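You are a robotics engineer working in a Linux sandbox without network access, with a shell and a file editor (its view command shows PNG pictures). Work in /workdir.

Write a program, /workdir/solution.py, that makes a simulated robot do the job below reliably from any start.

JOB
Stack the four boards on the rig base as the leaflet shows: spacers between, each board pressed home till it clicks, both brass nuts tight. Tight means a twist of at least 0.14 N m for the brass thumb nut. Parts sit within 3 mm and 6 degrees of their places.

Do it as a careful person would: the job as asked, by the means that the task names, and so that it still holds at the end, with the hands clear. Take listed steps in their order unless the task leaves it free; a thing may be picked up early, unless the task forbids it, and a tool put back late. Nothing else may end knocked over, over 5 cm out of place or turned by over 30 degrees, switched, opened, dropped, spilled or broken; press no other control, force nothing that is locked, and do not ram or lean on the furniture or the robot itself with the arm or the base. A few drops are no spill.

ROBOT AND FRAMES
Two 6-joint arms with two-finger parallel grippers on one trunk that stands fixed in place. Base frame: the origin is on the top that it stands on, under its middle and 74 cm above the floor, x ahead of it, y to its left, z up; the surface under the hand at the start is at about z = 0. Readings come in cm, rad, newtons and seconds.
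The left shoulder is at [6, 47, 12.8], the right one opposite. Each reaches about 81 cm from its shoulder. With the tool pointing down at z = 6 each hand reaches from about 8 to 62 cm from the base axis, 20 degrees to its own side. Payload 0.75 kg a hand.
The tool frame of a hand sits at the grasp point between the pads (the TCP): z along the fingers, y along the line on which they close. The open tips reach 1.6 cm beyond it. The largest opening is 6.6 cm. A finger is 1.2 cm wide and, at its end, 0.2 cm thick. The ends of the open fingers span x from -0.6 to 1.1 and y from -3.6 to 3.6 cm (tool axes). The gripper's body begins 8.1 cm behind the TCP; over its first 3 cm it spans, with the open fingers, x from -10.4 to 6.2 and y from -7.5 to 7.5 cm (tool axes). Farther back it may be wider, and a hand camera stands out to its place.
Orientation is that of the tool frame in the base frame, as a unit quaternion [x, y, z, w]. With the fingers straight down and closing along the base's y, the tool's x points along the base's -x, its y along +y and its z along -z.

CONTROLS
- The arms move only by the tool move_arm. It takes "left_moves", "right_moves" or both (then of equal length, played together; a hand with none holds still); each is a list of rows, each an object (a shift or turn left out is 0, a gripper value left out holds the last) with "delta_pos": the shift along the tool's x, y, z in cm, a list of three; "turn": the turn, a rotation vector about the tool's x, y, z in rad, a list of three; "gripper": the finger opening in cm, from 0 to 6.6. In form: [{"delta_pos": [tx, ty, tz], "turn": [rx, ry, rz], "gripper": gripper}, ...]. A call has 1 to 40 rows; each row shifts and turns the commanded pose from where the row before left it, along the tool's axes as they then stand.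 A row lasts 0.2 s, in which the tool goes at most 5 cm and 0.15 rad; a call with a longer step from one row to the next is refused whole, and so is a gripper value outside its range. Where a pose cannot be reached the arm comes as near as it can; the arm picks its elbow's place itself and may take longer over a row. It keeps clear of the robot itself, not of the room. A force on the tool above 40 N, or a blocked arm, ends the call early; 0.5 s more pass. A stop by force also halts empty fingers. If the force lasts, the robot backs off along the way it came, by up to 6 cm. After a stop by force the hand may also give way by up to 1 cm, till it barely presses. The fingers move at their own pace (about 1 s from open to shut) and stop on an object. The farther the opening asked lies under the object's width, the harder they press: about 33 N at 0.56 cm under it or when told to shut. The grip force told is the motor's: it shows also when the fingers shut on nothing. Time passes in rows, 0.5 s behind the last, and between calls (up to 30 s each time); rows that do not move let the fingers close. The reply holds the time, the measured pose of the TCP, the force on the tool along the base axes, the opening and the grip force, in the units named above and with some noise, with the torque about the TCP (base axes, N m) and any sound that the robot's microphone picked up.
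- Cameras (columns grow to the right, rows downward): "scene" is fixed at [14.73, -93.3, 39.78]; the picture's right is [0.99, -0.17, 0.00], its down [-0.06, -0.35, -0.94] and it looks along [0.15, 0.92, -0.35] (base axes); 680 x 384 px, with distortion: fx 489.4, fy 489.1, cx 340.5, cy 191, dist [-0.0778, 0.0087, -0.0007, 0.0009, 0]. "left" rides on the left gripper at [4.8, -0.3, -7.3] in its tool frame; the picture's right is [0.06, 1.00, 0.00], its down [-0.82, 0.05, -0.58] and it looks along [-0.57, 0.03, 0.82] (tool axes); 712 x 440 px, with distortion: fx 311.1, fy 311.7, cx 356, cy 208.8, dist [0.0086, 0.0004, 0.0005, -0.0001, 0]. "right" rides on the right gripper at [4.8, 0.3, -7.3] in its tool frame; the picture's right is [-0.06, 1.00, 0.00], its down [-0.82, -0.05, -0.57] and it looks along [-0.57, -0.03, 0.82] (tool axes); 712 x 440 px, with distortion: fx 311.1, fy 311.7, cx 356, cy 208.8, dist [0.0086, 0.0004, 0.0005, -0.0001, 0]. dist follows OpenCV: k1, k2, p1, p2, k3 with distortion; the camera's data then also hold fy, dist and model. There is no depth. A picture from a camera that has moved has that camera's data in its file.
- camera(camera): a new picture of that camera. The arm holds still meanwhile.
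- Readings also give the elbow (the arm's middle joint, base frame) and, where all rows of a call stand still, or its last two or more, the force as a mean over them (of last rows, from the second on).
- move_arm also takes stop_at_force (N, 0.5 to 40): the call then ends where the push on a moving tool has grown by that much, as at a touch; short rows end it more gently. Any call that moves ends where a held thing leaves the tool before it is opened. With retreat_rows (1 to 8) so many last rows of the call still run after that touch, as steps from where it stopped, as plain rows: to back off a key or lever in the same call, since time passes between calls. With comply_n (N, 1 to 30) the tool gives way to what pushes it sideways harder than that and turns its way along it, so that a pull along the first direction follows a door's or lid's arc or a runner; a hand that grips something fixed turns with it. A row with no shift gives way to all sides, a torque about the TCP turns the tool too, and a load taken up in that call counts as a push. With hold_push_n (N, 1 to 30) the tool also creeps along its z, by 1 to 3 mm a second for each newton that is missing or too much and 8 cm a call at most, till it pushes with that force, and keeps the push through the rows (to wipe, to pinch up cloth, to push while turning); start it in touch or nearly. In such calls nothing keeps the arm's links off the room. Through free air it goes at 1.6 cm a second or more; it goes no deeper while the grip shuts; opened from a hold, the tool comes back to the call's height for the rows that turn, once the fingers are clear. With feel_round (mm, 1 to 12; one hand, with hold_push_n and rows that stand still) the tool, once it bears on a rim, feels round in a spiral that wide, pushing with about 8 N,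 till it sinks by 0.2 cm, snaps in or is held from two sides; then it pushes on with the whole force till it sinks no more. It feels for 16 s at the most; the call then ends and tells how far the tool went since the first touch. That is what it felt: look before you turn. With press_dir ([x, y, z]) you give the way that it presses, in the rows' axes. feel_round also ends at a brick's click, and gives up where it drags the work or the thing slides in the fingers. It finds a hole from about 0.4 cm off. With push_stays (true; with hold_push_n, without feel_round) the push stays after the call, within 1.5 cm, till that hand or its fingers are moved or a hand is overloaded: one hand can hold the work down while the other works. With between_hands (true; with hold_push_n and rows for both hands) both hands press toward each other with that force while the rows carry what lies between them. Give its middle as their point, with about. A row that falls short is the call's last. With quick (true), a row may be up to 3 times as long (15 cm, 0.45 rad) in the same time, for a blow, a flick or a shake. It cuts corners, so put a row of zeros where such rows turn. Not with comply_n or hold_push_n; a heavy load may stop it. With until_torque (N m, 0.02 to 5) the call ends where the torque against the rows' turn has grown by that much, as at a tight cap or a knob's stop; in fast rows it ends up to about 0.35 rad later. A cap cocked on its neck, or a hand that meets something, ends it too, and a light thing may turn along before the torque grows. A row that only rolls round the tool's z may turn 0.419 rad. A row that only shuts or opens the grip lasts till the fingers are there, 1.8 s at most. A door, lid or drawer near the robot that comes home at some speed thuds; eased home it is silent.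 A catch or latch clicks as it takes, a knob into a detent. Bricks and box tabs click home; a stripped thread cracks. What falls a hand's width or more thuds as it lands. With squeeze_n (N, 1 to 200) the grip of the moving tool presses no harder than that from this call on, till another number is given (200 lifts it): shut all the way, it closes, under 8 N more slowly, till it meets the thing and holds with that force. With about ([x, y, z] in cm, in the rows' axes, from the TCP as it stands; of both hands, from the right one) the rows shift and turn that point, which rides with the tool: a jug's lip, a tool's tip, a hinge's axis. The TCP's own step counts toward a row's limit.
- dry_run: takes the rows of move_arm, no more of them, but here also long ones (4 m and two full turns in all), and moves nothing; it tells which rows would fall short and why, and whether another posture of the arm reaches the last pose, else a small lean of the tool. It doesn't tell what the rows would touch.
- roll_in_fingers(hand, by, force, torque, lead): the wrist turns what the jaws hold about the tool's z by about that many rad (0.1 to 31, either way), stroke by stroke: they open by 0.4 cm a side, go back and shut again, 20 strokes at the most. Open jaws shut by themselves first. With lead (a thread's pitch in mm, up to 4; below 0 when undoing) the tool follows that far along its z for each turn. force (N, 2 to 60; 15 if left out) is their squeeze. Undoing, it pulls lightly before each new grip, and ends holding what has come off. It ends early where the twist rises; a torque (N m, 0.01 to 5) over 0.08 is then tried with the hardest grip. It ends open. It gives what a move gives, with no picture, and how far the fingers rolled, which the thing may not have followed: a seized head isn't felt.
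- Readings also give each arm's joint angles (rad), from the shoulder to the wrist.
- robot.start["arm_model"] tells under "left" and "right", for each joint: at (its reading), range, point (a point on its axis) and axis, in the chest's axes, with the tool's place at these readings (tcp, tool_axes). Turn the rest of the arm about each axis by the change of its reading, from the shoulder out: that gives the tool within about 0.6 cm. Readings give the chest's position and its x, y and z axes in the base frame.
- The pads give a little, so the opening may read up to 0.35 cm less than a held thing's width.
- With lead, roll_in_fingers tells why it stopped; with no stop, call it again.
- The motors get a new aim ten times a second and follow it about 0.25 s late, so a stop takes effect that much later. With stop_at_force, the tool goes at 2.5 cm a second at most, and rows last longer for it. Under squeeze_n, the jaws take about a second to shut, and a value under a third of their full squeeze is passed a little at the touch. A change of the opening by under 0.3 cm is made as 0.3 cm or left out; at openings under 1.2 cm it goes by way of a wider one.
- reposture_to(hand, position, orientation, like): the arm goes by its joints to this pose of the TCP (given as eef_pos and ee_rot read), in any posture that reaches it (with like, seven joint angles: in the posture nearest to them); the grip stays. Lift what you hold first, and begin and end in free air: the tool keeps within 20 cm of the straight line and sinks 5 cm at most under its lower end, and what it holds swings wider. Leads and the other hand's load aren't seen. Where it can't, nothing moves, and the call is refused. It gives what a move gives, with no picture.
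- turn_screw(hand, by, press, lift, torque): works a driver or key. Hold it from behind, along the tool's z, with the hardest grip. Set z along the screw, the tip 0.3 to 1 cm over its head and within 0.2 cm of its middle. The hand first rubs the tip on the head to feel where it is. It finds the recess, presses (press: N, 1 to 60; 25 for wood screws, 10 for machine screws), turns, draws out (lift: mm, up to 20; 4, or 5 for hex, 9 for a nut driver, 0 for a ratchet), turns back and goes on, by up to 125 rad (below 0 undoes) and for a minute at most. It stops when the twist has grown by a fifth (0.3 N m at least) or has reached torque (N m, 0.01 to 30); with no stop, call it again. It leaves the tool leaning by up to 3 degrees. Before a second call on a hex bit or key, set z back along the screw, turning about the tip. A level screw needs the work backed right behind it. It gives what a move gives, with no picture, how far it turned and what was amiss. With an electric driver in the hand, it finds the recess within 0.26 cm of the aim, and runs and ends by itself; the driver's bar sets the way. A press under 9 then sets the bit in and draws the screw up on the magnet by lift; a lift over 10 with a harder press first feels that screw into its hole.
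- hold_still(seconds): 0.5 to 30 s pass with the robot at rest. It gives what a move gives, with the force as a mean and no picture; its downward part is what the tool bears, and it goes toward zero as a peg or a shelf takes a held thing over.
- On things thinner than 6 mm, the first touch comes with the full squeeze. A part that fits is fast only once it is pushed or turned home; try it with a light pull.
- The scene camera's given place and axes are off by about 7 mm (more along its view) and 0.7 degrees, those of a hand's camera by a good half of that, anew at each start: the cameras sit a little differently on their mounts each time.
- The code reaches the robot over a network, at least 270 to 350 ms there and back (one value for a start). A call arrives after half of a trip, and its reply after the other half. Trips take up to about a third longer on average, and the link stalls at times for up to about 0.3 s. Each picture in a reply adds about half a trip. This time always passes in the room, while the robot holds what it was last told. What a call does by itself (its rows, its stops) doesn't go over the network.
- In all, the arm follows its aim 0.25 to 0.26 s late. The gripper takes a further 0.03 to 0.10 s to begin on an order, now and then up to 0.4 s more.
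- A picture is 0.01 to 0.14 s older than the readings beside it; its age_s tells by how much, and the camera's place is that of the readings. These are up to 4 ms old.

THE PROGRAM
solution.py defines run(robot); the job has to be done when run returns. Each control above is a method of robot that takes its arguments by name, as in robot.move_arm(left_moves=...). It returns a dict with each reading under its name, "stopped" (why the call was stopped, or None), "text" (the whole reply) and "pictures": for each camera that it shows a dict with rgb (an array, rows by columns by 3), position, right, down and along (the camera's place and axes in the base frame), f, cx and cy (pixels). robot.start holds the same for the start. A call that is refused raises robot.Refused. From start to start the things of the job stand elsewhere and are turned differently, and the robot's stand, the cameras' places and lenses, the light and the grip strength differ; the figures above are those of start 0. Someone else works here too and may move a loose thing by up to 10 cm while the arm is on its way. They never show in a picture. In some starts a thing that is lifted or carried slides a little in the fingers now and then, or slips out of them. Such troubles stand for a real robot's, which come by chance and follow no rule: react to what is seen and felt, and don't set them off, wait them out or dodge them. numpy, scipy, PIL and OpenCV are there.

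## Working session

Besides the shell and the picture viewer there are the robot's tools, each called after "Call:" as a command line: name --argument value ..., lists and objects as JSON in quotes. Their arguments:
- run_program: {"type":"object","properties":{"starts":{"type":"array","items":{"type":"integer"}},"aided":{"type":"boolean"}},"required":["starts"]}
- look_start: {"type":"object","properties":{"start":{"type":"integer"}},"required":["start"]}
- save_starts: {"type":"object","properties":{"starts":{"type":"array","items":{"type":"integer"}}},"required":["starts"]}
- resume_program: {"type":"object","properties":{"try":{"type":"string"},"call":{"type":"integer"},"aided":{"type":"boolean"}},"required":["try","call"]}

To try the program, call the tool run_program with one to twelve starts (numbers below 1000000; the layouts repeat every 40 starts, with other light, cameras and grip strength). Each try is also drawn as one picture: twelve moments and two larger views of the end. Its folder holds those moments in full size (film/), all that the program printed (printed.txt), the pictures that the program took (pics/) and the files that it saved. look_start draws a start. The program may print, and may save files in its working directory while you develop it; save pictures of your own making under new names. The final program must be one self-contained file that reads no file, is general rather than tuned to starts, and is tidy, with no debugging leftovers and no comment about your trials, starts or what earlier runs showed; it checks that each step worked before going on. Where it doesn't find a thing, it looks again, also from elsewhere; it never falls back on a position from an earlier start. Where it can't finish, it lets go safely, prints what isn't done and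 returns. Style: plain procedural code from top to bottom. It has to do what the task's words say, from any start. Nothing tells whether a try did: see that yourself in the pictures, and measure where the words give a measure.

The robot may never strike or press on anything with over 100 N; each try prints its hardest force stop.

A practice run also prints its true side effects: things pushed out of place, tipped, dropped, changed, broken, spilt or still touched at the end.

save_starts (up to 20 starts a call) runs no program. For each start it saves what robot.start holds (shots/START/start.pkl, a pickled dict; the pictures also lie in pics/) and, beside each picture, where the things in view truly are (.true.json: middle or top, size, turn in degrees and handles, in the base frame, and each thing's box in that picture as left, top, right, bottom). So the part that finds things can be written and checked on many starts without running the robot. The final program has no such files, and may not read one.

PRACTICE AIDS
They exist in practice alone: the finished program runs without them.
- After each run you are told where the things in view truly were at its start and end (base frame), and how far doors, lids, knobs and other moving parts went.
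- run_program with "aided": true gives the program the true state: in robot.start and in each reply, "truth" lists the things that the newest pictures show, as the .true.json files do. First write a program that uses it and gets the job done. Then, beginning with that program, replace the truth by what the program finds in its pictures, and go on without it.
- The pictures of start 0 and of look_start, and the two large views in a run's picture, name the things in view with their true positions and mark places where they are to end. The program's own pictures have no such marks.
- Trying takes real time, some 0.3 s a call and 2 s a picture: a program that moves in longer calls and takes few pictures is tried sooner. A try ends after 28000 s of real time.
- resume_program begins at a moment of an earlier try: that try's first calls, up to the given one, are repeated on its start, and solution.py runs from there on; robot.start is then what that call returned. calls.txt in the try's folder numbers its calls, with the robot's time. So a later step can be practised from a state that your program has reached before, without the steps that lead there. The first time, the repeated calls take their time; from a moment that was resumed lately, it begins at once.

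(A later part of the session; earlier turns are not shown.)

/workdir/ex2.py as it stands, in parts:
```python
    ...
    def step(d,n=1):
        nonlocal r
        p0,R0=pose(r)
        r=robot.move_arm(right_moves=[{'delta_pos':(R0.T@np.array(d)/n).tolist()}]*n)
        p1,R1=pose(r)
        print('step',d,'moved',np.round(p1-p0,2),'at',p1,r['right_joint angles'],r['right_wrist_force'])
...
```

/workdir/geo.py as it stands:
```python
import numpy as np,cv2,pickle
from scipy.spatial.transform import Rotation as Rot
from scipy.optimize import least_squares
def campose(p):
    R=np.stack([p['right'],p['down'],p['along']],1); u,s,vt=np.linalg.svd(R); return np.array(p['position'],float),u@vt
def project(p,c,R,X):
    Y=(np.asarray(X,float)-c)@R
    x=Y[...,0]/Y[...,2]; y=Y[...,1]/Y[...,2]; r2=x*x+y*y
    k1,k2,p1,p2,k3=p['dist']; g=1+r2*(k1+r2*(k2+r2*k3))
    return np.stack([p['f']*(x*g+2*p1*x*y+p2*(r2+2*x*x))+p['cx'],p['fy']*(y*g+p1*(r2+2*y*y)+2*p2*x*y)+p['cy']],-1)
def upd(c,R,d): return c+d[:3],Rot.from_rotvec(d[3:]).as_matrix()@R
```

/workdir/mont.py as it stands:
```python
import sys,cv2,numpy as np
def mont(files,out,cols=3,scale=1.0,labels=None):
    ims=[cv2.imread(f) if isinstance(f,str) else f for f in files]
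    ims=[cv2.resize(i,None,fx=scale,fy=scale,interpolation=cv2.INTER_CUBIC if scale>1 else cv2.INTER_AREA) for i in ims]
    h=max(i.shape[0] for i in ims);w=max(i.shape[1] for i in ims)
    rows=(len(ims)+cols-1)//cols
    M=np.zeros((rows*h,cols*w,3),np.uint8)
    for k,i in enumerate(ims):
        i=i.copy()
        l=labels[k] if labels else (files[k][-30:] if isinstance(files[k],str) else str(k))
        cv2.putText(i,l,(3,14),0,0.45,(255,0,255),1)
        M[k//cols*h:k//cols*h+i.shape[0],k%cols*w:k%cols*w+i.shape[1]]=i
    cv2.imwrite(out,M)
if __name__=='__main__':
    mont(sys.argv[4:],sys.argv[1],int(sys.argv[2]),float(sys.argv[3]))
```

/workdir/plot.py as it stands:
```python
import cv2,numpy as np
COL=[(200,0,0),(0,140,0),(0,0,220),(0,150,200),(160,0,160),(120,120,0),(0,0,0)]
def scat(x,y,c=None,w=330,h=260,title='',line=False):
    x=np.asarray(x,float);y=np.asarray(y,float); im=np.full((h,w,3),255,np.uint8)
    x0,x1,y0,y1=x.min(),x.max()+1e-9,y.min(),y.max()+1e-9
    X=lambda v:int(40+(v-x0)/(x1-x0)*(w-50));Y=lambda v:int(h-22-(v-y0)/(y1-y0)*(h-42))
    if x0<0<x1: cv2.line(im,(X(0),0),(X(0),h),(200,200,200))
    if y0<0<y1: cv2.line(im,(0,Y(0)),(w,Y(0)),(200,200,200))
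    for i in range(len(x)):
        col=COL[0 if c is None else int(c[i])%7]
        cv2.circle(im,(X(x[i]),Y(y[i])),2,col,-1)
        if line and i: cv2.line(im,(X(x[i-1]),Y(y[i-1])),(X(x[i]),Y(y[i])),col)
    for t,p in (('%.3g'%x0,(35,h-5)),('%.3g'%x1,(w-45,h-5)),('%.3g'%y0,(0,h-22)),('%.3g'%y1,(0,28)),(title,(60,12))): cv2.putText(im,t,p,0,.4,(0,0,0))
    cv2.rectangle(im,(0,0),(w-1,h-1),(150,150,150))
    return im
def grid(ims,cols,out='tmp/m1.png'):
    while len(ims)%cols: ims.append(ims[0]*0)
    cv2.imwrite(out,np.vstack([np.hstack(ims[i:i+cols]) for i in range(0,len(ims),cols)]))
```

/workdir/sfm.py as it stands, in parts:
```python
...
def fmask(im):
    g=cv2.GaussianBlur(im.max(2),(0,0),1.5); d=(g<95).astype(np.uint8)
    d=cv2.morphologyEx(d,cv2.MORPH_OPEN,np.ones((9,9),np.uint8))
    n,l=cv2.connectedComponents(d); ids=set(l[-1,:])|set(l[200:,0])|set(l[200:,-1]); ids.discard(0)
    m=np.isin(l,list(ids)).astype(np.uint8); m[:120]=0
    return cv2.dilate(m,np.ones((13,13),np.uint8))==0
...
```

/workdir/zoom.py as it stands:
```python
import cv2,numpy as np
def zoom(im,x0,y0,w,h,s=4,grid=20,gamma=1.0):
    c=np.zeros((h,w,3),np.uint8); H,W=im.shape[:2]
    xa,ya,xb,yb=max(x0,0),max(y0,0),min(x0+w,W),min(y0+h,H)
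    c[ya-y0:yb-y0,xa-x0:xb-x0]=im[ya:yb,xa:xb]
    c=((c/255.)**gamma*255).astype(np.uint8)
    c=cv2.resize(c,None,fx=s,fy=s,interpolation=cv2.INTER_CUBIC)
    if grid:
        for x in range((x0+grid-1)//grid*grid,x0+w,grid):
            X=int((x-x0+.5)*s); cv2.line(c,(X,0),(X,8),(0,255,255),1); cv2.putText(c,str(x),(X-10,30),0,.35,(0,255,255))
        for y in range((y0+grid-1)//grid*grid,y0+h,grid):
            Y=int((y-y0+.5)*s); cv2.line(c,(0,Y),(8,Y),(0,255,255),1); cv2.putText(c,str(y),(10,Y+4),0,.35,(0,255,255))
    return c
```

View /workdir/tmp/m1.png

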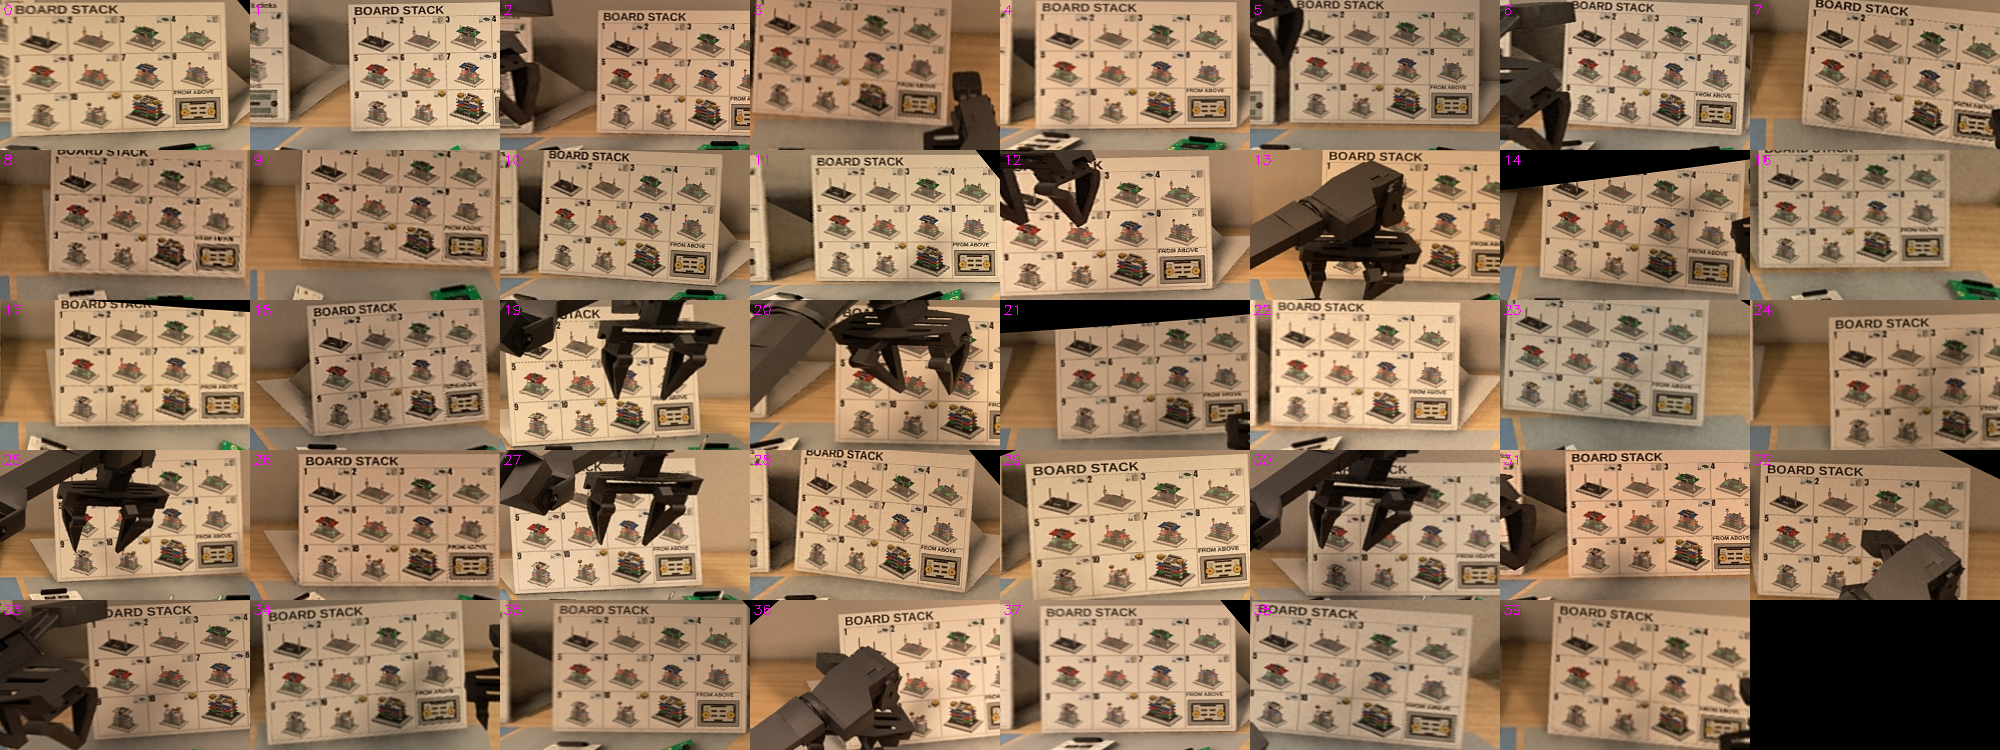

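View /workdir/tmp/m2.png

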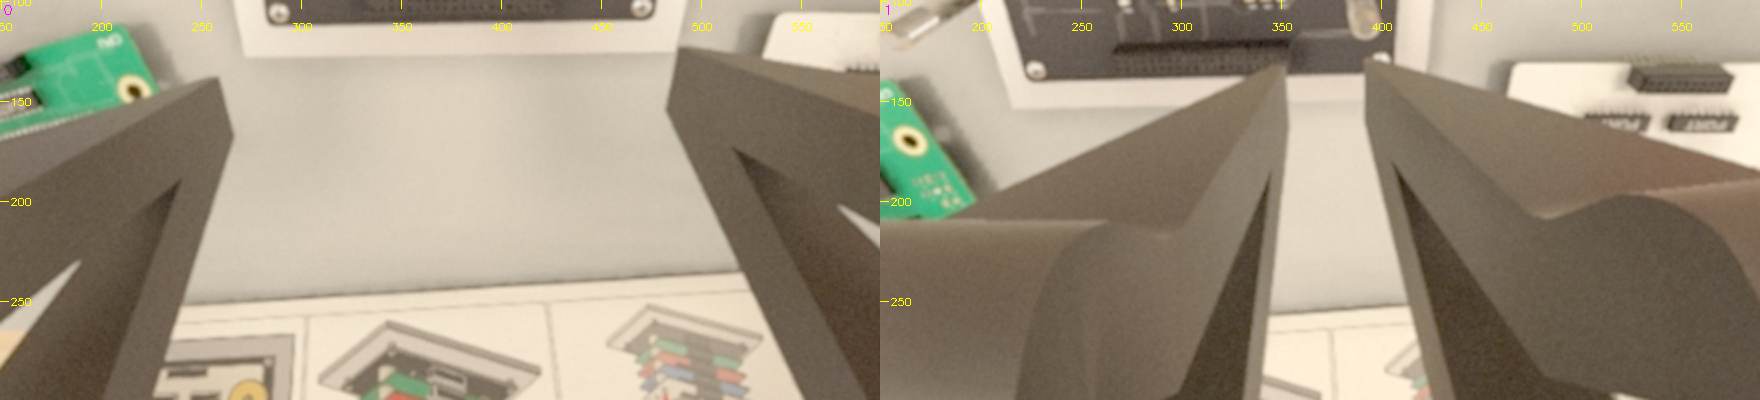

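```bash
cd /workdir; mkdir -p src; cat > src/a_geom.py <<'EOF'
"""Stack four boards with spacers on the rig base and tighten the two brass nuts (right arm, hand camera).

Lengths are in cm. Poses are 4 x 4 matrices. A "read" pose is what the motors report; a "true" pose is
that reading corrected by the calibration, which the program fits to its pictures of the rig.
"""
import cv2
import numpy as np
from scipy.optimize import least_squares

# The parts. Their own x points from the short header to the long one, y along the board, z up.
ORDER = ["green", "red", "blue", "white"]
PLATE_HALF, PLATE_TOP = (4.7, 7.0), 1.17
RIG_HALF, RIG_TOP = (3.4, 5.8), 1.9
SCREW_AT, SCREW_R = (2.97, 5.38, 2.03), 0.26
HOLE_X, HOLE_Y, HOLE_R, RING_R = -0.6, 4.2, 0.265, 0.55
ROD_TOP = 9.6
BOARD_HALF, BOARD_THICK, BOARD_LYING, HEADER_HIGH = (2.8, 5.0), 0.16, 1.25, 1.05
ROUND = {"spacer": dict(r=0.6, bore=0.26, high=1.5), "nut": dict(r=1.27, bore=0.27, high=1.7)}
LEVEL = ROUND["spacer"]["high"] + BOARD_THICK

# The hand and the arm.
TIP, OPEN = 1.6, 6.6
JOINTS = [0, 1, 3, 4, 5, 6]
X, Y, Z = np.eye(3)

S = {}  # what is known of this run: readings, calibration, the rig and the parts


class Failed(Exception):
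    """A step that could not be done."""


# ---------------------------------------------------------------- poses

def rot(vector):
    return cv2.Rodrigues(np.array(vector, float))[0]


def rotvec(matrix):
    skew = np.array([matrix[2, 1] - matrix[1, 2], matrix[0, 2] - matrix[2, 0], matrix[1, 0] - matrix[0, 1]]) / 2
    sine, cosine = np.linalg.norm(skew), (np.trace(matrix) - 1) / 2
    if cosine < -0.99:
        return cv2.Rodrigues(np.ascontiguousarray(matrix))[0].ravel()
    return skew * (np.arctan2(sine, cosine) / sine if sine > 1e-12 else 1.0)


def pose(position=(0, 0, 0), axes=np.eye(3)):
    result = np.eye(4)
    result[:3, :3], result[:3, 3] = axes, position
    return result


def inverse(T):
    return pose(-T[:3, :3].T @ T[:3, 3], T[:3, :3].T)


def carry(T, points):
    return np.asarray(points, float) @ T[:3, :3].T + T[:3, 3]


def nudge(T, step):
    """T shifted by step[:3] and turned about its own origin by step[3:], both along the outer axes."""
    return pose(T[:3, 3] + step[:3], rot(step[3:]) @ T[:3, :3])


def gap(goal, T):
    """The step by which nudge takes T to goal."""
    return np.r_[goal[:3, 3] - T[:3, 3], rotvec(goal[:3, :3] @ T[:3, :3].T)]


def lifted(T, height):
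    return pose(T[:3, 3] + height * Z, T[:3, :3])


def flat(x, y, yaw, z=0.0):
    return pose([x, y, z], rot(yaw * Z))


def yaw_of(T):
    return np.arctan2(T[1, 0], T[0, 0])


def wrap(angle):
    return (angle + np.pi) % (2 * np.pi) - np.pi


def hand(position, yaw=0.0, lean=0.0):
    """A tool pose with the fingers down, the camera looking toward yaw, the fingers leant that way by lean."""
    return pose(position, rot(yaw * Z) @ rot((np.pi - lean) * Y))


# ---------------------------------------------------------------- the arm's model

def chain(q):
    """The joints' axes and points, and the read tool pose, at the six joint angles q."""
    model, T, axes, points = S["arm"], S["chest"], [], []
    for j, angle in zip(JOINTS, q):
        axis, point = np.array(model["axis"][j]) / np.linalg.norm(model["axis"][j]), np.array(model["point"][j])
        axes.append(T[:3, :3] @ axis)
        points.append(carry(T, point))
        turn = rot(axis * (angle - model["at"][j]))
        T = T @ pose(point - turn @ point, turn)
    u, _, vt = np.linalg.svd(np.array(model["tool_axes"]).T)
    return np.array(axes), np.array(points), T @ pose(model["tcp"], u @ vt)


def jacobian(q):
    axes, points, tool = chain(q)
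    return np.vstack([np.cross(axes, tool[:3, 3] - points).T, axes.T])


def link_data(q):
    """The joints' axes and points, and a measure of the torque that the arm's weight puts on each."""
    axes, points, tool = chain(q)
    masses = [(points[2], 0.7, 2), (points[3], 0.6, 3), (carry(tool, [-0.7, 0, -12]), 1.0, 6)]
    load = [sum(mass * np.cross(place - points[j], -Z) @ axes[j] for place, mass, joints in masses if j < joints)
            for j in range(6)]
    return axes, points, np.array(load) / 50
EOF
cat > src/b_edges.py <<'EOF'


# ---------------------------------------------------------------- pictures and outlines

def project(view, camera, points):
    local = carry(inverse(camera), points)
    depth = np.maximum(local[..., 2], 0.5)
    x, y = local[..., 0] / depth, local[..., 1] / depth
    k1, k2, p1, p2, k3 = view["dist"]
    r2 = np.minimum(x * x + y * y, 9.0)
    gain = 1 + r2 * (k1 + r2 * (k2 + r2 * k3))
    return np.stack([view["f"] * (x * gain + 2 * p1 * x * y + p2 * (r2 + 2 * x * x)) + view["cx"],
                     view["fy"] * (y * gain + p1 * (r2 + 2 * y * y) + 2 * p2 * x * y) + view["cy"]], -1)


def sample(image, pixels, method=cv2.INTER_LINEAR):
    pixels = np.atleast_2d(pixels).astype(np.float32)
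    pixels = pixels[None] if pixels.ndim == 2 else pixels
    return cv2.remap(image, pixels[..., 0], pixels[..., 1], method)


# An outline has one row for each edge point: place, direction along the edge, direction outward,
# the colour mix that falls outward, and how far lower the edge shows where its side faces the camera.

def side(a, b, outward, mix, count, drop=0.0):
    a, b = np.array(a, float), np.array(b, float)
    rest = np.r_[(b - a) / np.linalg.norm(b - a), outward, mix, drop]
    return np.c_[np.linspace(a, b, count), np.tile(rest, (count, 1))]


def rectangle(half, z, mix, drop=0.0):
    (hx, hy), sides = half, []
    for s in (-1, 1):
        sides.append(side([s * hx, 0.4 - hy, z], [s * hx, hy - 0.4, z], s * X, mix, 28, drop))
        sides.append(side([0.4 - hx, s * hy, z], [hx - 0.4, s * hy, z], s * Y, mix, 18, drop))
    return np.vstack(sides)


def circle(centre, radius, mix, count):
    angle = np.arange(count) * 2 * np.pi / count
    outward = np.c_[np.cos(angle), np.sin(angle), 0 * angle]
    return np.c_[centre + radius * outward, np.cross(Z, outward), outward, np.tile(np.r_[mix, 0], (count, 1))]


GREY = np.ones(3) / 3
COLOUR_MIX = {"green": [-0.7, 0.7, 0], "red": [0.7, -0.7, 0], "blue": [-0.7, 0, 0.7], "white": GREY}
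RING_MIX = {"green": [0.8, 0.2, 0], "red": [0, 0.8, 0.2], "blue": [0.7, 0.3, -0.3], "white": [0.5, 0.5, -1.2]}


def rig_outline():
    screws = [circle(np.multiply(SCREW_AT, [sx, sy, 1]), SCREW_R, GREY, 10) for sx in (-1, 1) for sy in (-1, 1)]
    return np.vstack([rectangle(RIG_HALF, RIG_TOP, -GREY, BOARD_THICK), rectangle(PLATE_HALF, PLATE_TOP, GREY)] + screws)


def board_outline(colour):
    edge = rectangle(BOARD_HALF, 0, COLOUR_MIX[colour])
    beside_header = (np.abs(edge[:, 6]) > 0.5) & (np.abs(edge[:, 1]) < np.where(edge[:, 0] > 0, 2.8, 1.5))
    rings = [circle([HOLE_X, s * HOLE_Y, 0], RING_R, RING_MIX[colour], 20) for s in (-1, 1)]
    holes = [circle([HOLE_X, s * HOLE_Y, 0], HOLE_R, -GREY, 10) for s in (-1, 1)]
    return np.vstack([edge[~beside_header]] + rings + holes)


def find_edges(view, camera, outline, place, reach):
    """Seek each outline point across its edge. Gives the points (in the outline's frame), their pixels,
    the edges' normals in the picture, and how many points were in view."""
    points = outline[:, :3].copy()
    facing = ((carry(inverse(place), camera[:3, 3]) - points) * outline[:, 6:9]).sum(1) > 0
    points[:, 2] -= facing * outline[:, 12]
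    eye = inverse(place) @ camera
    pixel = project(view, eye, points)
    along = project(view, eye, points + 0.01 * outline[:, 3:6]) - pixel
    along /= np.linalg.norm(along, axis=1)[:, None] + 1e-12
    normal = along[:, ::-1] * [1, -1]
    normal *= np.sign((normal * (project(view, eye, points + 0.01 * outline[:, 6:9]) - pixel)).sum(1))[:, None]
    offsets = np.arange(-reach - 1, reach + 1.01, 0.25)
    track = pixel[:, None] + normal[:, None] * offsets[:, None]
    profile = sum((sample(view["rgb"], track + k * along[:, None], cv2.INTER_CUBIC) * outline[:, None, 9:12]).sum(2)
                  for k in (-1, 0, 1)) / 3
    fall = profile[:, :-6] - profile[:, 6:]
    best = fall[:, 1:-1].argmax(1) + 1
    before, peak, after = (fall[np.arange(len(fall)), best + k] for k in (-1, 0, 1))
    offset = offsets[best + 3] + 0.25 * np.clip((before - after) / (2 * (before - 2 * peak + after) - 1e-6), -1, 1)
    found = pixel + normal * offset[:, None]
    in_view = sample(view["clear"], pixel, cv2.INTER_NEAREST)[0] > 0
    good = in_view & (sample(view["clear"], found, cv2.INTER_NEAREST)[0] > 0) & (peak > 7) & (peak >= np.maximum(before, after))
    return points[good], found[good], normal[good], in_view.sum()


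def fit_outline(view, camera, outline, place, slack, reaches):
    """Move an outline from place till it lies on the picture's edges; slack tells how far (cm, rad) it may
    go along and about each axis. Gives its pose, the share of its visible points that fit, their number, and
    the root of the information that the picture holds on a nudge of that pose."""
    slack = np.r_[np.maximum(slack, 1e-5), 0.3]
    state = np.zeros(7)  # the nudge, and by how many pixels bright areas bleed outward
    for reach in reaches:
        points, found, normal, in_view = find_edges(view, camera, outline, nudge(place, state[:6]), reach)
        if len(points) < 8:
            return place, 0.0, 0, np.zeros((6, 6))
        bleed = edge_signs(outline, points)

        def misses(step):
            moved = carry(nudge(place, step[:6]), points)
            return ((project(view, camera, moved) - found) * normal).sum(1) + bleed * step[6]

        for _ in range(4):
            miss = misses(state)
            slope = np.stack([(misses(state + 1e-4 * e) - miss) / 1e-4 for e in np.eye(7)], 1)
            weight = 1 / (1 + (miss / (0.1 + reach / 5)) ** 2) ** 2 / 0.5 ** 2
            normal_matrix = slope.T @ (slope * weight[:, None])
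            state = state - np.linalg.solve(normal_matrix + np.diag(slack ** -2), slope.T @ (miss * weight) + state / slack ** 2)
    fitting = int((np.abs(misses(state)) < 0.8).sum())
    normal_matrix[6, 6] += slack[6] ** -2
    information = normal_matrix[:6, :6] - np.outer(normal_matrix[:6, 6], normal_matrix[6, :6]) / normal_matrix[6, 6]
    values, vectors = np.linalg.eigh(information)
    return nudge(place, state[:6]), fitting / max(in_view, 1), fitting, (vectors * np.sqrt(np.maximum(values, 0))).T


def edge_signs(outline, points):
    nearest = np.abs(points[:, None, :2] - outline[None, :, :2]).sum(2).argmin(1)
    return np.clip(outline[nearest, 9:12].sum(1), -1, 1)
EOF
cat > dev.py <<'EOF'
import glob,pickle,json,sys,os,time
for f in ('src/a_geom.py','src/b_edges.py'): exec(open(f).read())
from scipy.spatial.transform import Rotation as Rot
np.set_printoptions(suppress=True,linewidth=200,precision=2)
from mont import mont
from zoom import zoom
def cam_of(p):
    u,_,vt=np.linalg.svd(np.stack([p['right'],p['down'],p['along']],1)); return pose(p['position'],u@vt)
def tool_of(r): return pose(r['right_eef_pos'],Rot.from_quat(r['right_ee_rot']).as_matrix())
EOF
cat > cal1.py <<'EOF'
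exec(open('dev.py').read())
from sfm import fmask
def corrected(v,th):
    ax,pt,ld=v['link']; T=np.eye(4)
    d=th[:6]+th[12:18]*ld+th[18:24]*np.tanh(ld/0.01)
    for a,p,x in zip(ax,pt,d):
        R=rot(a*x); T=T@pose(p-R@p,R)
    return T@v['tool']
def camera(v,th): return corrected(v,th)@nudge(S['mount'],th[6:12])
def load(run,s):
    L=pickle.load(open(f'{run}/log.pkl','rb')); st=pickle.load(open(f'shots/{s}/start.pkl','rb'))
    S['arm']=st['arm_model']['right'];S['chest']=pose([0,0,12.8])
    Ms=[inverse(tool_of(r))@cam_of(c['pictures']['right']) for t,r,c in L]
    S['mount']=nudge(Ms[0],np.median([gap(m,Ms[0]) for m in Ms],0))
    V=[]
    for t,r,c in L:
        v=dict(c['pictures']['right']); v['clear']=fmask(v['rgb']).astype(np.uint8); v['clear'][:3]=0;v['clear'][-3:]=0;v['clear'][:,:3]=0;v['clear'][:,-3:]=0
        v['rgb']=v['rgb'].astype(np.float32); v['tool']=cam_of(v)@inverse(S['mount']); v['q']=np.array(r['right_joint angles'])[JOINTS]; v['link']=link_data(v['q']); v['open']=r['right_opening'];V.append(v)
    T={t['name']:t for _,r,c in L for t in c['truth']}
    O={'rig':flat(*T['rig base']['centre'][:2],0)}
    for c in ORDER: t=T[c+' rig board']; O[c]=flat(*t['centre'][:2],np.radians(t['yaw']+90),BOARD_LYING)
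    return V,O
def solve(V,obs,O,th,prior,use=None,slack=(.02,.0008)):
    names=list(O); O0=dict(O)
    def unpack(x): return x[:24],{n:nudge(O0[n],[x[24+3*k],x[25+3*k],0,0,0,x[26+3*k]]) for k,n in enumerate(names)}
    W=[]
    for i,n,rel,root in obs:
        cov=np.linalg.inv(root.T@root+1e-3*np.eye(6)); c=camera(V[i],th)[:3,3]; d=O[n][:3,3]-c
        A=np.eye(6);A[:3,3:]=-np.cross(np.eye(3),d); cov=cov*1+A@np.diag([slack[0]**2]*3+[slack[1]**2]*3)@A.T
        W.append(np.linalg.cholesky(np.linalg.inv(cov)).T)
    def res(x):
        th,O=unpack(x); cams={i:camera(V[i],th) for i in set(o[0] for o in obs)}
        return np.concatenate([w@gap(cams[i]@rel,O[n]) for w,(i,n,rel,root) in zip(W,obs) if use is None or use(i,n)]+[th/prior,x[24:]/np.r_[[.02,.02,.001],[.3,.3,.05]*4]])
    r=least_squares(res,np.r_[th,np.zeros(15)],loss='soft_l1',x_scale=np.r_[prior,[.1,.1,.01]*5]); return unpack(r.x)+(r.cost,)
PR=np.r_[[.035]*6,[.4]*3,[.008]*3,[1e-6,.02,.02,.05,.05,1e-6],[1e-6,1e-6,1e-6,.005,.005,1e-6]]
if __name__=='__main__':
  for run,s in (('runs/006_start0',0),('runs/006_start1',1),('runs/006_start5',5)):
    V,O=load(run,s); th=np.zeros(24); OL={'rig':rig_outline(),**{c:board_outline(c) for c in ORDER}}
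    # first view: brute-force offset
    v=V[0];c=camera(v,th); best=max((fit_outline(v,c,OL['rig'],nudge(O['rig'],[dx,dy,0,0,0,0]),[1,1,1,.05,.05,.08],(12,8,5,3,2,2)) for dx in np.arange(-3,3.1,1) for dy in np.arange(-3,3.1,1)),key=lambda r:r[2])
    obs=[(0,'rig',inverse(c)@best[0],best[3])]; th,_,_=solve(V,obs,O,th,PR)
    for rnd in range(3):
        obs=[]
        for i,v in enumerate(V):
            c=camera(v,th)
            for n in O:
                if np.linalg.norm(O[n][:3,3]-c[:3,3])>36 or (c[:3,2]@(O[n][:3,3]-c[:3,3]))<5: continue
                p,sh,cnt,root=fit_outline(v,c,OL[n],O[n],[.5,.5,.5,.1,.1,.1],(9,6,4,3,2,2) if rnd==0 else (4,3,2,2))
                if sh>.6 and cnt>50: obs.append((i,n,inverse(c)@p,root))
        th,O,cost=solve(V,obs,O,th,PR)
    print(s,len(obs),'cost',cost,'\noff',np.degrees(th[:6]),'mount',th[6:9],np.degrees(th[9:12]),'sag',np.degrees(th[12:18]),'bl',np.degrees(th[18:24]))
    for i,n,rel,root in obs:
        if n=='rig': g=gap(camera(V[i],th)@rel,O[n]); print(i,n,g[:3],np.degrees(g[3:]),np.linalg.norm(root@g).round(1))
    pickle.dump((th,O,obs),open(f'tmp/cal{s}.pkl','wb'))
EOF
time python3 cal1.py
```

```text
0 36 cost 114.15310164320783 
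off [ 0.09  0.13 -0.33 -0.52  1.86 -1.97] mount [-0.54 -0.53  0.36] [ 0.18 -0.55 -0.01] sag [ 0.   -0.06 -0.12  1.75  0.57  0.  ] bl [ 0.    0.   -0.   -0.01  0.04  0.  ]
0 rig [-0.03 -0.02 -0.27] [ 0.53 -0.1   0.  ] 15.5
1 rig [ 0.04 -0.02 -0.07] [0.   0.52 0.02] 13.4
5 rig [ 0.25 -0.02 -0.39] [ 1.93 -1.23  0.36] 9.8
10 rig [-0.03  0.03 -0.19] [0.17 0.   0.  ] 14.0
11 rig [-0.03 -0.12 -0.2 ] [-0.14 -0.08 -0.02] 16.0
13 rig [-0.02  0.14 -0.2 ] [ 0.21 -0.04 -0.01] 14.0
14 rig [-0.07 -0.01 -0.06] [-0.07 -0.82 -0.04] 14.4
16 rig [ 0.06  0.18 -0.18] [0.79 0.28 0.25] 3.5
19 rig [ 0.01  0.02 -0.3 ] [-0.07  1.27  0.02] 14.2
1 40 cost 83.5775054004796 
off [ 0.03  0.03 -0.42 -0.12  0.82 -2.57] mount [-0.43  0.31 -0.02] [ 0.31  0.2  -0.15] sag [ 0.    0.11  0.18  0.71  0.37 -0.  ] bl [-0.    0.   -0.   -0.01  0.07 -0.  ]
0 rig [-0.05 -0.   -0.27] [-0.14  0.62 -0.02] 15.2
1 rig [ 0.04 -0.01 -0.06] [ 0.33 -0.24  0.06] 5.2
3 rig [-0.06  0.01  0.01] [0.18 0.19 0.01] 3.8
5 rig [ 0.16 -0.06 -0.06] [-0.24 -0.19  0.27] 13.0
10 rig [-0.04  0.03 -0.19] [0.47 0.18 0.05] 16.2
11 rig [-0.05 -0.03 -0.18] [-0.53  0.55 -0.06] 18.8
13 rig [-0.02  0.16 -0.17] [0.24 0.14 0.03] 11.8
19 rig [ 0.02 -0.01 -0.24] [-0.06  0.81  0.03] 11.4
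5 40 cost 119.96729730321354 
off [-1.06 -0.58  0.12  3.21 -0.59  1.38] mount [-0.2  -0.07 -0.25] [0.18 0.23 0.08] sag [ 0.    0.13 -0.22  3.57  2.07  0.  ] bl [ 0.   -0.    0.   -0.05 -0.    0.  ]
0 rig [-0.04  0.04 -0.29] [0.07 0.45 0.07] 16.5
1 rig [ 0.06  0.01 -0.12] [-0.26  0.21 -0.09] 10.6
5 rig [-0.03 -0.03  0.15] [-0.5   0.26 -0.03] 12.8
10 rig [-0.02  0.06 -0.28] [0.41 0.11 0.  ] 18.1
11 rig [-0.01 -0.02 -0.22] [-0.62  0.   -0.06] 17.7
13 rig [-0.01  0.25 -0.22] [ 0.18 -0.19 -0.05] 13.8
16 rig [ 0.05  0.12 -0.14] [0.79 0.39 0.39] 4.7
19 rig [-0.04 -0.   -0.31] [-0.13  1.82  0.03] 18.1
real	0m18.727s
user	0m22.441s
sys	0m0.304s
```

```bash
cd /workdir; cat > prof.py <<'EOF'
exec(open('dev.py').read())
from plot import *
ims=[]
for s in (0,1,5):
    L=pickle.load(open(f'runs/006_start{s}/log.pkl','rb'))
    for k in (1,19):
        g=L[k][2]['pictures']['right']['rgb'][:,:,1].astype(float)
        ys=np.arange(170,200); xs=[]
        for y in ys:
            row=g[y,200:340]; d=row[2:]-row[:-2]; xs.append(201+d.argmax())
        a=np.polyfit(ys,xs,1); D=[];Vv=[]
        for y in ys:
            x=np.arange(-7,8)+int(np.polyval(a,y)); D+=list((x-np.polyval(a,y))/np.hypot(1,a[0]));Vv+=list(g[y,x])
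        ims.append(scat(D,Vv,title=f's{s} {k}',w=320,h=260))
grid(ims,6)
EOF
python3 prof.py
```

```text
(no output)
```

View /workdir/tmp/m1.png

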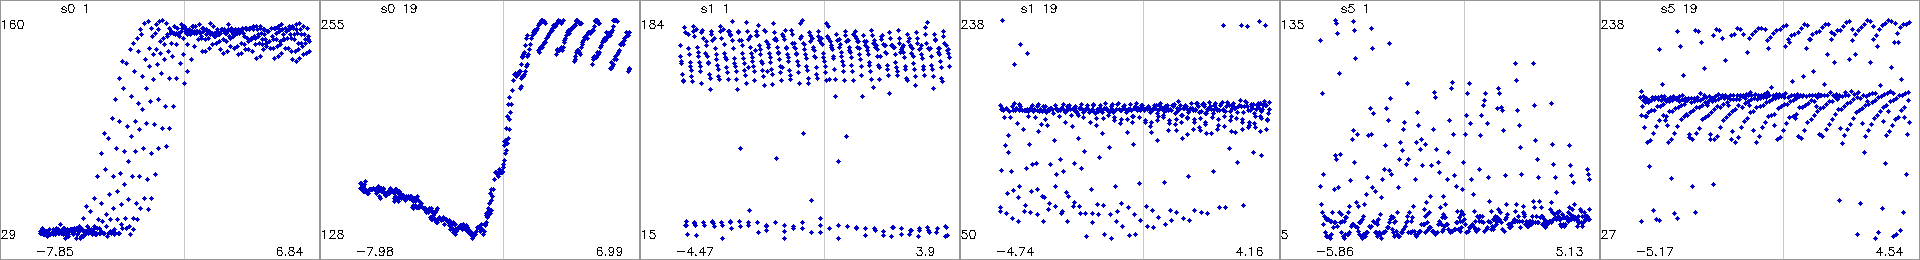

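```bash
cd /workdir; cat > cal2.py <<'EOF'
exec(open('cal1.py').read().split("if __name__")[0])
import scipy.sparse as sp
OL={'rig':rig_outline(),**{c:board_outline(c) for c in ORDER}}
GN='pcbx pcby platex platey screwr screwx screwy screwz platez rigz bx by ring hole holex holey facepcb faceplate faceboard'.split()
def basis(n,pts,facing):
    ol=OL[n]; k=np.abs(pts[:,None,:2]-ol[None,:,:2]).sum(2).argmin(1); o=ol[k]; B=np.zeros((len(pts),3,len(GN))); out=o[:,6:9]; isx=np.abs(out[:,0])>.5
    g=GN.index
    if n=='rig':
        pcb=k<92;pl=(k>=92)&(k<184);sc=k>=184
        for m,nm in((pcb&isx,'pcbx'),(pcb&~isx,'pcby'),(pl&isx,'platex'),(pl&~isx,'platey'),(sc,'screwr')): B[m,:,g(nm)]=out[m]
        B[sc,0,g('screwx')]=np.sign(o[sc,0]);B[sc,1,g('screwy')]=np.sign(o[sc,1]);B[sc,2,g('screwz')]=1;B[pl,2,g('platez')]=1;B[:,2,g('rigz')]=1
        f=((facing-o[:,:3])*out).sum(1)>0; B[pcb&f,2,g('facepcb')]=1;B[pl&f,2,g('faceplate')]=1
    else:
        N=len(ol); e=k<N-60; r=(k>=N-60)&(k<N-20); h=k>=N-20
        for m,nm in((e&isx,'bx'),(e&~isx,'by'),(r,'ring'),(h,'hole')): B[m,:,g(nm)]=out[m]
        B[~e,0,g('holex')]=1;B[~e,1,g('holey')]=np.sign(o[~e,1])
        f=((facing-o[:,:3])*out).sum(1)>0; B[e&f,2,g('faceboard')]=1
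    return B
D=[]
for s in (0,1,5):
    V,_=load(f'runs/006_start{s}',s); th,O,obs=pickle.load(open(f'tmp/cal{s}.pkl','rb')); E=[]
    for i,n,rel,root in obs:
        c=camera(V[i],th); pts,fd,nr,_=find_edges(V[i],c,OL[n],c@rel,2)
        E.append((i,n,pts,fd,nr,basis(n,pts,inverse(rel)[:3,3]),edge_signs(OL[n],pts)))
    D.append((V,th,O,E,S['mount']))
NG=len(GN); NS=24+15+1
def res_start(k,g,x):
    V,th0,O0,E,S['mount']=D[k]; th=x[:24]; O={n:nudge(O0[n],[x[24+3*j],x[25+3*j],0,0,0,x[26+3*j]]) for j,n in enumerate(O0)}
    cams={i:camera(V[i],th) for i in set(e[0] for e in E)}
    return [((project(V[i],cams[i],carry(O[n],p+B@g))-fd)*nr).sum(1)+sg*x[39] for i,n,p,fd,nr,B,sg in E]
def run(PR,verbose=True):
    x=np.concatenate([np.zeros(NG)]+[np.r_[d[1]*(PR>1e-5),np.zeros(16)] for d in D]); gp=np.full(NG,.2); 
    pr=np.concatenate([gp]+[np.r_[PR,[.02,.02,.0005],[.3,.3,.05]*4,.5]]*3)
    for it in range(7):
        H=np.diag(pr**-2.);b=x/pr**2; tot=0;alle=[]
        for k in range(3):
            idx=np.r_[np.arange(NG),NG+k*NS+np.arange(NS)]; f=lambda y:np.concatenate(res_start(k,y[:NG],y[NG:])); y=x[idx]; e=f(y)
            Jm=np.stack([(f(y+1e-5*u)-e)/1e-5 for u in np.eye(len(y))],1); w=1/(1+(e/.5)**2)/.5**2
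            H[np.ix_(idx,idx)]+=Jm.T@(Jm*w[:,None]); b[idx]+=Jm.T@(e*w); alle.append(e)
        x=x-np.linalg.solve(H,b)
    print('med',[np.median(np.abs(e)).round(3) for e in alle]); print(dict(zip(GN,x[:NG].round(3).tolist())))
    for k in range(3):
        y=x[NG+k*NS:][:NS]; th=y; print('off',np.degrees(th[:6]),'mount',th[6:9],np.degrees(th[9:12]),'sag',np.degrees(th[12:18]),'bl',np.degrees(th[18:24]),'bleed',y[39].round(2))
        if verbose: print(' '.join('%d%s:%.2f'%(e[0],e[1][:2],np.median(np.abs(r))) for e,r in zip(D[k][3],res_start(k,x[:NG],y))))
run(PR)
run(np.r_[PR[:12],[1e-6]*12],False)
run(np.r_[PR[:12],[.05]*6,[.01]*6],False)
EOF
time python3 cal2.py
```

```text
med [np.float64(0.196), np.float64(0.173), np.float64(0.22)]
{'pcbx': 0.0, 'pcby': -0.0, 'platex': -0.109, 'platey': -0.092, 'screwr': -0.034, 'screwx': -0.029, 'screwy': -0.038, 'screwz': -0.057, 'platez': -0.034, 'rigz': 0.042, 'bx': -0.007, 'by': -0.002, 'ring': -0.027, 'hole': 0.024, 'holex': 0.001, 'holey': 0.002, 'facepcb': 0.088, 'faceplate': -0.089, 'faceboard': -0.025}
off [ 0.11  0.15 -0.24 -0.51  1.82 -1.9 ] mount [-0.51 -0.51  0.35] [ 0.21 -0.64 -0.01] sag [ 0.   -0.09 -0.06  1.6   0.51 -0.  ] bl [ 0.  0. -0. -0.  0. -0.] bleed 0.39
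0ri:0.17 0gr:0.16 0wh:0.15 1ri:0.28 1bl:0.26 2gr:0.22 2bl:0.22 4re:0.21 4wh:0.14 5ri:0.44 5re:0.16 6re:0.16 7re:0.17 8re:0.16 8wh:0.19 10ri:0.16 10re:0.24 10wh:0.17 11ri:0.15 11gr:0.23 11bl:0.22 12bl:0.16 13ri:0.23 13gr:0.22 13bl:0.17 14ri:0.24 14gr:0.21 15gr:0.21 16ri:0.23 16gr:0.40 16bl:0.11 17gr:0.22 17bl:0.21 18gr:0.22 18bl:0.12 19ri:0.20
off [ 0.    0.13 -0.23 -0.1   0.64 -1.75] mount [-0.41  0.25 -0.12] [ 0.29  0.21 -0.96] sag [ 0.    0.07  0.18  1.95 -0.36 -0.  ] bl [-0.    0.   -0.   -0.06  0.   -0.  ] bleed 0.09
0ri:0.17 0gr:0.13 0bl:0.12 1ri:0.20 1re:0.22 1bl:0.13 2gr:0.17 2bl:0.19 3ri:0.29 3re:0.21 4re:0.09 4wh:0.14 5ri:0.43 5re:0.21 5wh:0.19 6re:0.26 6wh:0.20 7re:0.16 8re:0.11 8wh:0.12 10ri:0.16 10re:0.20 10wh:0.33 11ri:0.20 11gr:0.33 11bl:0.14 12gr:0.12 12bl:0.14 13ri:0.24 13gr:0.22 13bl:0.16 14gr:0.21 15gr:0.18 16gr:0.30 16bl:0.36 17gr:0.13 17bl:0.11 18gr:0.14 18bl:0.15 19ri:0.11
off [-1.09 -0.14 -0.07  3.21 -0.65  0.75] mount [-0.17 -0.05 -0.28] [0.14 0.12 0.65] sag [ 0.   -0.03 -0.18  4.44  1.47 -0.  ] bl [ 0.   -0.   -0.   -0.1  -0.02 -0.  ] bleed 0.47
0ri:0.18 0gr:0.22 1ri:0.30 1gr:0.27 1re:0.16 1bl:0.30 2gr:0.23 2bl:0.28 4re:0.33 4wh:0.18 5ri:0.37 5re:0.20 5wh:0.16 6re:0.22 6wh:0.19 7re:0.31 7wh:0.23 8re:0.23 8wh:0.16 10ri:0.21 10re:0.21 10wh:0.18 11ri:0.20 11gr:0.36 11bl:0.24 12bl:0.17 13ri:0.19 13gr:0.24 13bl:0.14 14gr:0.24 14bl:0.13 15gr:0.32 16ri:0.23 16gr:0.20 16bl:0.16 17gr:0.27 17bl:0.22 18gr:0.27 18bl:0.28 19ri:0.24
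med [np.float64(0.216), np.float64(0.196), np.float64(0.229)]
{'pcbx': -0.0, 'pcby': -0.002, 'platex': -0.111, 'platey': -0.094, 'screwr': -0.033, 'screwx': -0.028, 'screwy': -0.037, 'screwz': -0.057, 'platez': -0.027, 'rigz': 0.037, 'bx': -0.007, 'by': -0.003, 'ring': -0.027, 'hole': 0.024, 'holex': 0.001, 'holey': 0.002, 'facepcb': 0.096, 'faceplate': -0.101, 'faceboard': -0.024}
off [ 0.13 -0.08 -0.07 -0.55  1.67 -1.93] mount [-0.51 -0.53  0.33] [ 0.15 -0.62  0.04] sag [ 0. -0. -0.  0.  0. -0.] bl [ 0. -0. -0.  0.  0. -0.] bleed 0.37
off [-0.    0.32 -0.25 -0.09  0.75 -1.79] mount [-0.42  0.27 -0.12] [ 0.31  0.18 -0.91] sag [ 0.  0.  0. -0. -0. -0.] bl [-0.  0. -0. -0.  0. -0.] bleed 0.09
off [-1.08 -0.25 -0.08  3.2  -0.72  0.83] mount [-0.17 -0.04 -0.29] [0.16 0.09 0.6 ] sag [ 0. -0. -0.  0.  0. -0.] bl [ 0. -0. -0.  0.  0. -0.] bleed 0.46
med [np.float64(0.195), np.float64(0.173), np.float64(0.221)]
{'pcbx': 0.0, 'pcby': -0.0, 'platex': -0.109, 'platey': -0.091, 'screwr': -0.034, 'screwx': -0.029, 'screwy': -0.038, 'screwz': -0.058, 'platez': -0.035, 'rigz': 0.041, 'bx': -0.007, 'by': -0.003, 'ring': -0.027, 'hole': 0.024, 'holex': 0.001, 'holey': 0.002, 'facepcb': 0.09, 'faceplate': -0.087, 'faceboard': -0.025}
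off [ 0.11  0.16 -0.23 -0.52  1.82 -1.91] mount [-0.5  -0.51  0.35] [ 0.21 -0.64 -0.  ] sag [ 0.   -0.1  -0.06  1.53  0.58 -0.21] bl [ 0.    0.01 -0.02 -0.01  0.   -0.86] bleed 0.39
off [ 0.    0.13 -0.22 -0.1   0.64 -1.73] mount [-0.41  0.25 -0.13] [ 0.29  0.21 -0.98] sag [ 0.    0.07  0.18  2.11 -0.21 -0.27] bl [ 0.    0.01 -0.02 -0.07 -0.   -1.09] bleed 0.09
off [-1.09 -0.11 -0.08  3.2  -0.65  0.76] mount [-0.17 -0.05 -0.29] [0.14 0.12 0.64] sag [ 0.   -0.03 -0.18  4.48  1.5  -0.26] bl [ 0.   -0.01 -0.01 -0.1  -0.02 -1.06] bleed 0.47
real	0m14.576s
user	0m21.025s
sys	0m0.284s
```

```bash
cd /workdir; python3 - <<'EOF'
import re
s=open('src/a_geom.py').read()
s=s.replace("PLATE_HALF, PLATE_TOP = (4.7, 7.0), 1.17","PLATE_HALF, PLATE_TOP = (4.6, 6.9), 1.2").replace("(3.4, 5.8), 1.9","(3.4, 5.8), 1.96").replace("(2.97, 5.38, 2.03), 0.26","(2.945, 5.345, 2.03), 0.226").replace("0.265, 0.55","0.285, 0.525").replace("0.16, 1.25, 1.05","0.16, 1.26, 1.05")
open('src/a_geom.py','w').write(s)
s=open('src/b_edges.py').read()
s=s.replace("-GREY, BOARD_THICK), rectangle(PLATE_HALF, PLATE_TOP, GREY)","-GREY, 0.07), rectangle(PLATE_HALF, PLATE_TOP, GREY, 0.09)").replace("rectangle(BOARD_HALF, 0, COLOUR_MIX[colour])","rectangle(BOARD_HALF, 0, COLOUR_MIX[colour], 0.025)")
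open('src/b_edges.py','w').write(s)
EOF
python3 cal1.py | grep -v " rig "
cat > fing.py <<'EOF'
exec(open('cal1.py').read().split("if __name__")[0])
D=[];ims=[]
for s in (0,1,5):
    V,_=load(f'runs/006_start{s}',s); th,O,obs=pickle.load(open(f'tmp/cal{s}.pkl','rb'))
    v=dict(V[0]); v['rgb']=np.median([x['rgb'] for x in V],0).astype(np.float32); v['clear']=np.ones_like(v['clear']); v['clear'][-3:]=0;v['clear'][:,:3]=0;v['clear'][:,-3:]=0
    D.append((v,nudge(S['mount'],th[6:12]),6.6,len(ims))); ims.append(v['rgb'])
    if s==0:
        L=pickle.load(open('runs/005_start0/log.pkl','rb'))
        for idx in ([23,24,25,26],):
            v=dict(v); v['rgb']=np.max([L[i][2]['pictures']['right']['rgb'] for i in idx],0).astype(np.float32); w=[L[i][1]['right_opening'] for i in idx]; print(w)
            D.append((v,D[0][1],w[-1],0))
def outl(g,w):
    xa,xb,zt,dxb,ya,dxa,dya=g[:7]; o=[]
    for s in(-1,1):
        A=np.array([xa,s*(w/2+ya),zt]);B=np.array([xb,s*w/2,zt]);A0=np.array([xa,s*w/2,zt])
        o+=[side(A0+(B-A0)*.15,B+(A0-B)*.15,-s*Y,-GREY,12),side(B+np.array([dxb,0,-1])*.3,B+np.array([dxb,0,-1])*4,-s*Y,-GREY,20),side(A+np.array([dxa,s*dya,-1])*.3,A+np.array([dxa,s*dya,-1])*2.5,Z+X,-GREY,20)]
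    return np.vstack(o)
g=np.array([.6,-.6,1.6,0,.1,.1,.35,0,0,0]); g0=g.copy()
for reach in (25,18,12,8,5,3,2,2):
    M=[]
    for v,m,w,k in D:
        ol=outl(g,w); pts,fd,nr,_=find_edges(v,flat(0,0,g[7+k])@m,ol,np.eye(4),reach); idx=np.abs(pts[:,None]-ol[None,:,:3]).sum(2).argmin(1); M.append((idx,fd,nr))
    def res(g): return np.concatenate([((project(v,flat(0,0,g[7+k])@m,outl(g,w)[idx,:3])-fd)*nr).sum(1) for (v,m,w,k),(idx,fd,nr) in zip(D,M)]+[(g-g0)*2])
    r=least_squares(res,g,loss='cauchy',f_scale=reach/4); g=r.x
print(np.round(g,3).tolist(),np.median(np.abs(r.fun)))
o=[]
for v,m,w,k in D:
    im=zoom(v['rgb'][:,:,::-1].astype(np.uint8),100,80,520,240,1,0,.6)
    for u in project(v,flat(0,0,g[7+k])@m,outl(g,w)[:,:3])-[100,80]: cv2.circle(im,(int(round(u[0])),int(round(u[1]))),1,(255,0,255),-1)
    o.append(im)
mont(o,'tmp/m1.png',2,1.5)
EOF
python3 fing.py
```

```text
0 37 cost 58.48992602421994 
off [ 0.1  -0.06 -0.29 -0.5   1.83 -1.94] mount [-0.52 -0.51  0.4 ] [ 0.22 -0.62 -0.02] sag [-0.   -0.01  0.01  2.27  0.67  0.  ] bl [-0.   -0.   -0.   -0.01  0.02  0.  ]
1 41 cost 48.691786968325644 
off [-0.01  0.03 -0.38 -0.11  0.71 -2.58] mount [-0.41  0.31 -0.05] [ 0.32  0.18 -0.16] sag [ 0.    0.1   0.27  0.99  0.1  -0.  ] bl [ 0.    0.   -0.   -0.04  0.03 -0.  ]
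5 40 cost 69.98534447137874 
off [-1.05 -0.54  0.14  3.22 -0.64  1.37] mount [-0.19 -0.05 -0.26] [0.21 0.19 0.08] sag [ 0.    0.11 -0.21  2.33  1.6   0.  ] bl [ 0.   -0.    0.   -0.03 -0.01  0.  ]
[1.14, 1.14, 1.14, 1.14]
[0.919, -0.089, 1.524, -0.157, 0.156, 0.188, 0.478, 0.004, 0.002, 0.003] 0.2657114994378135
```

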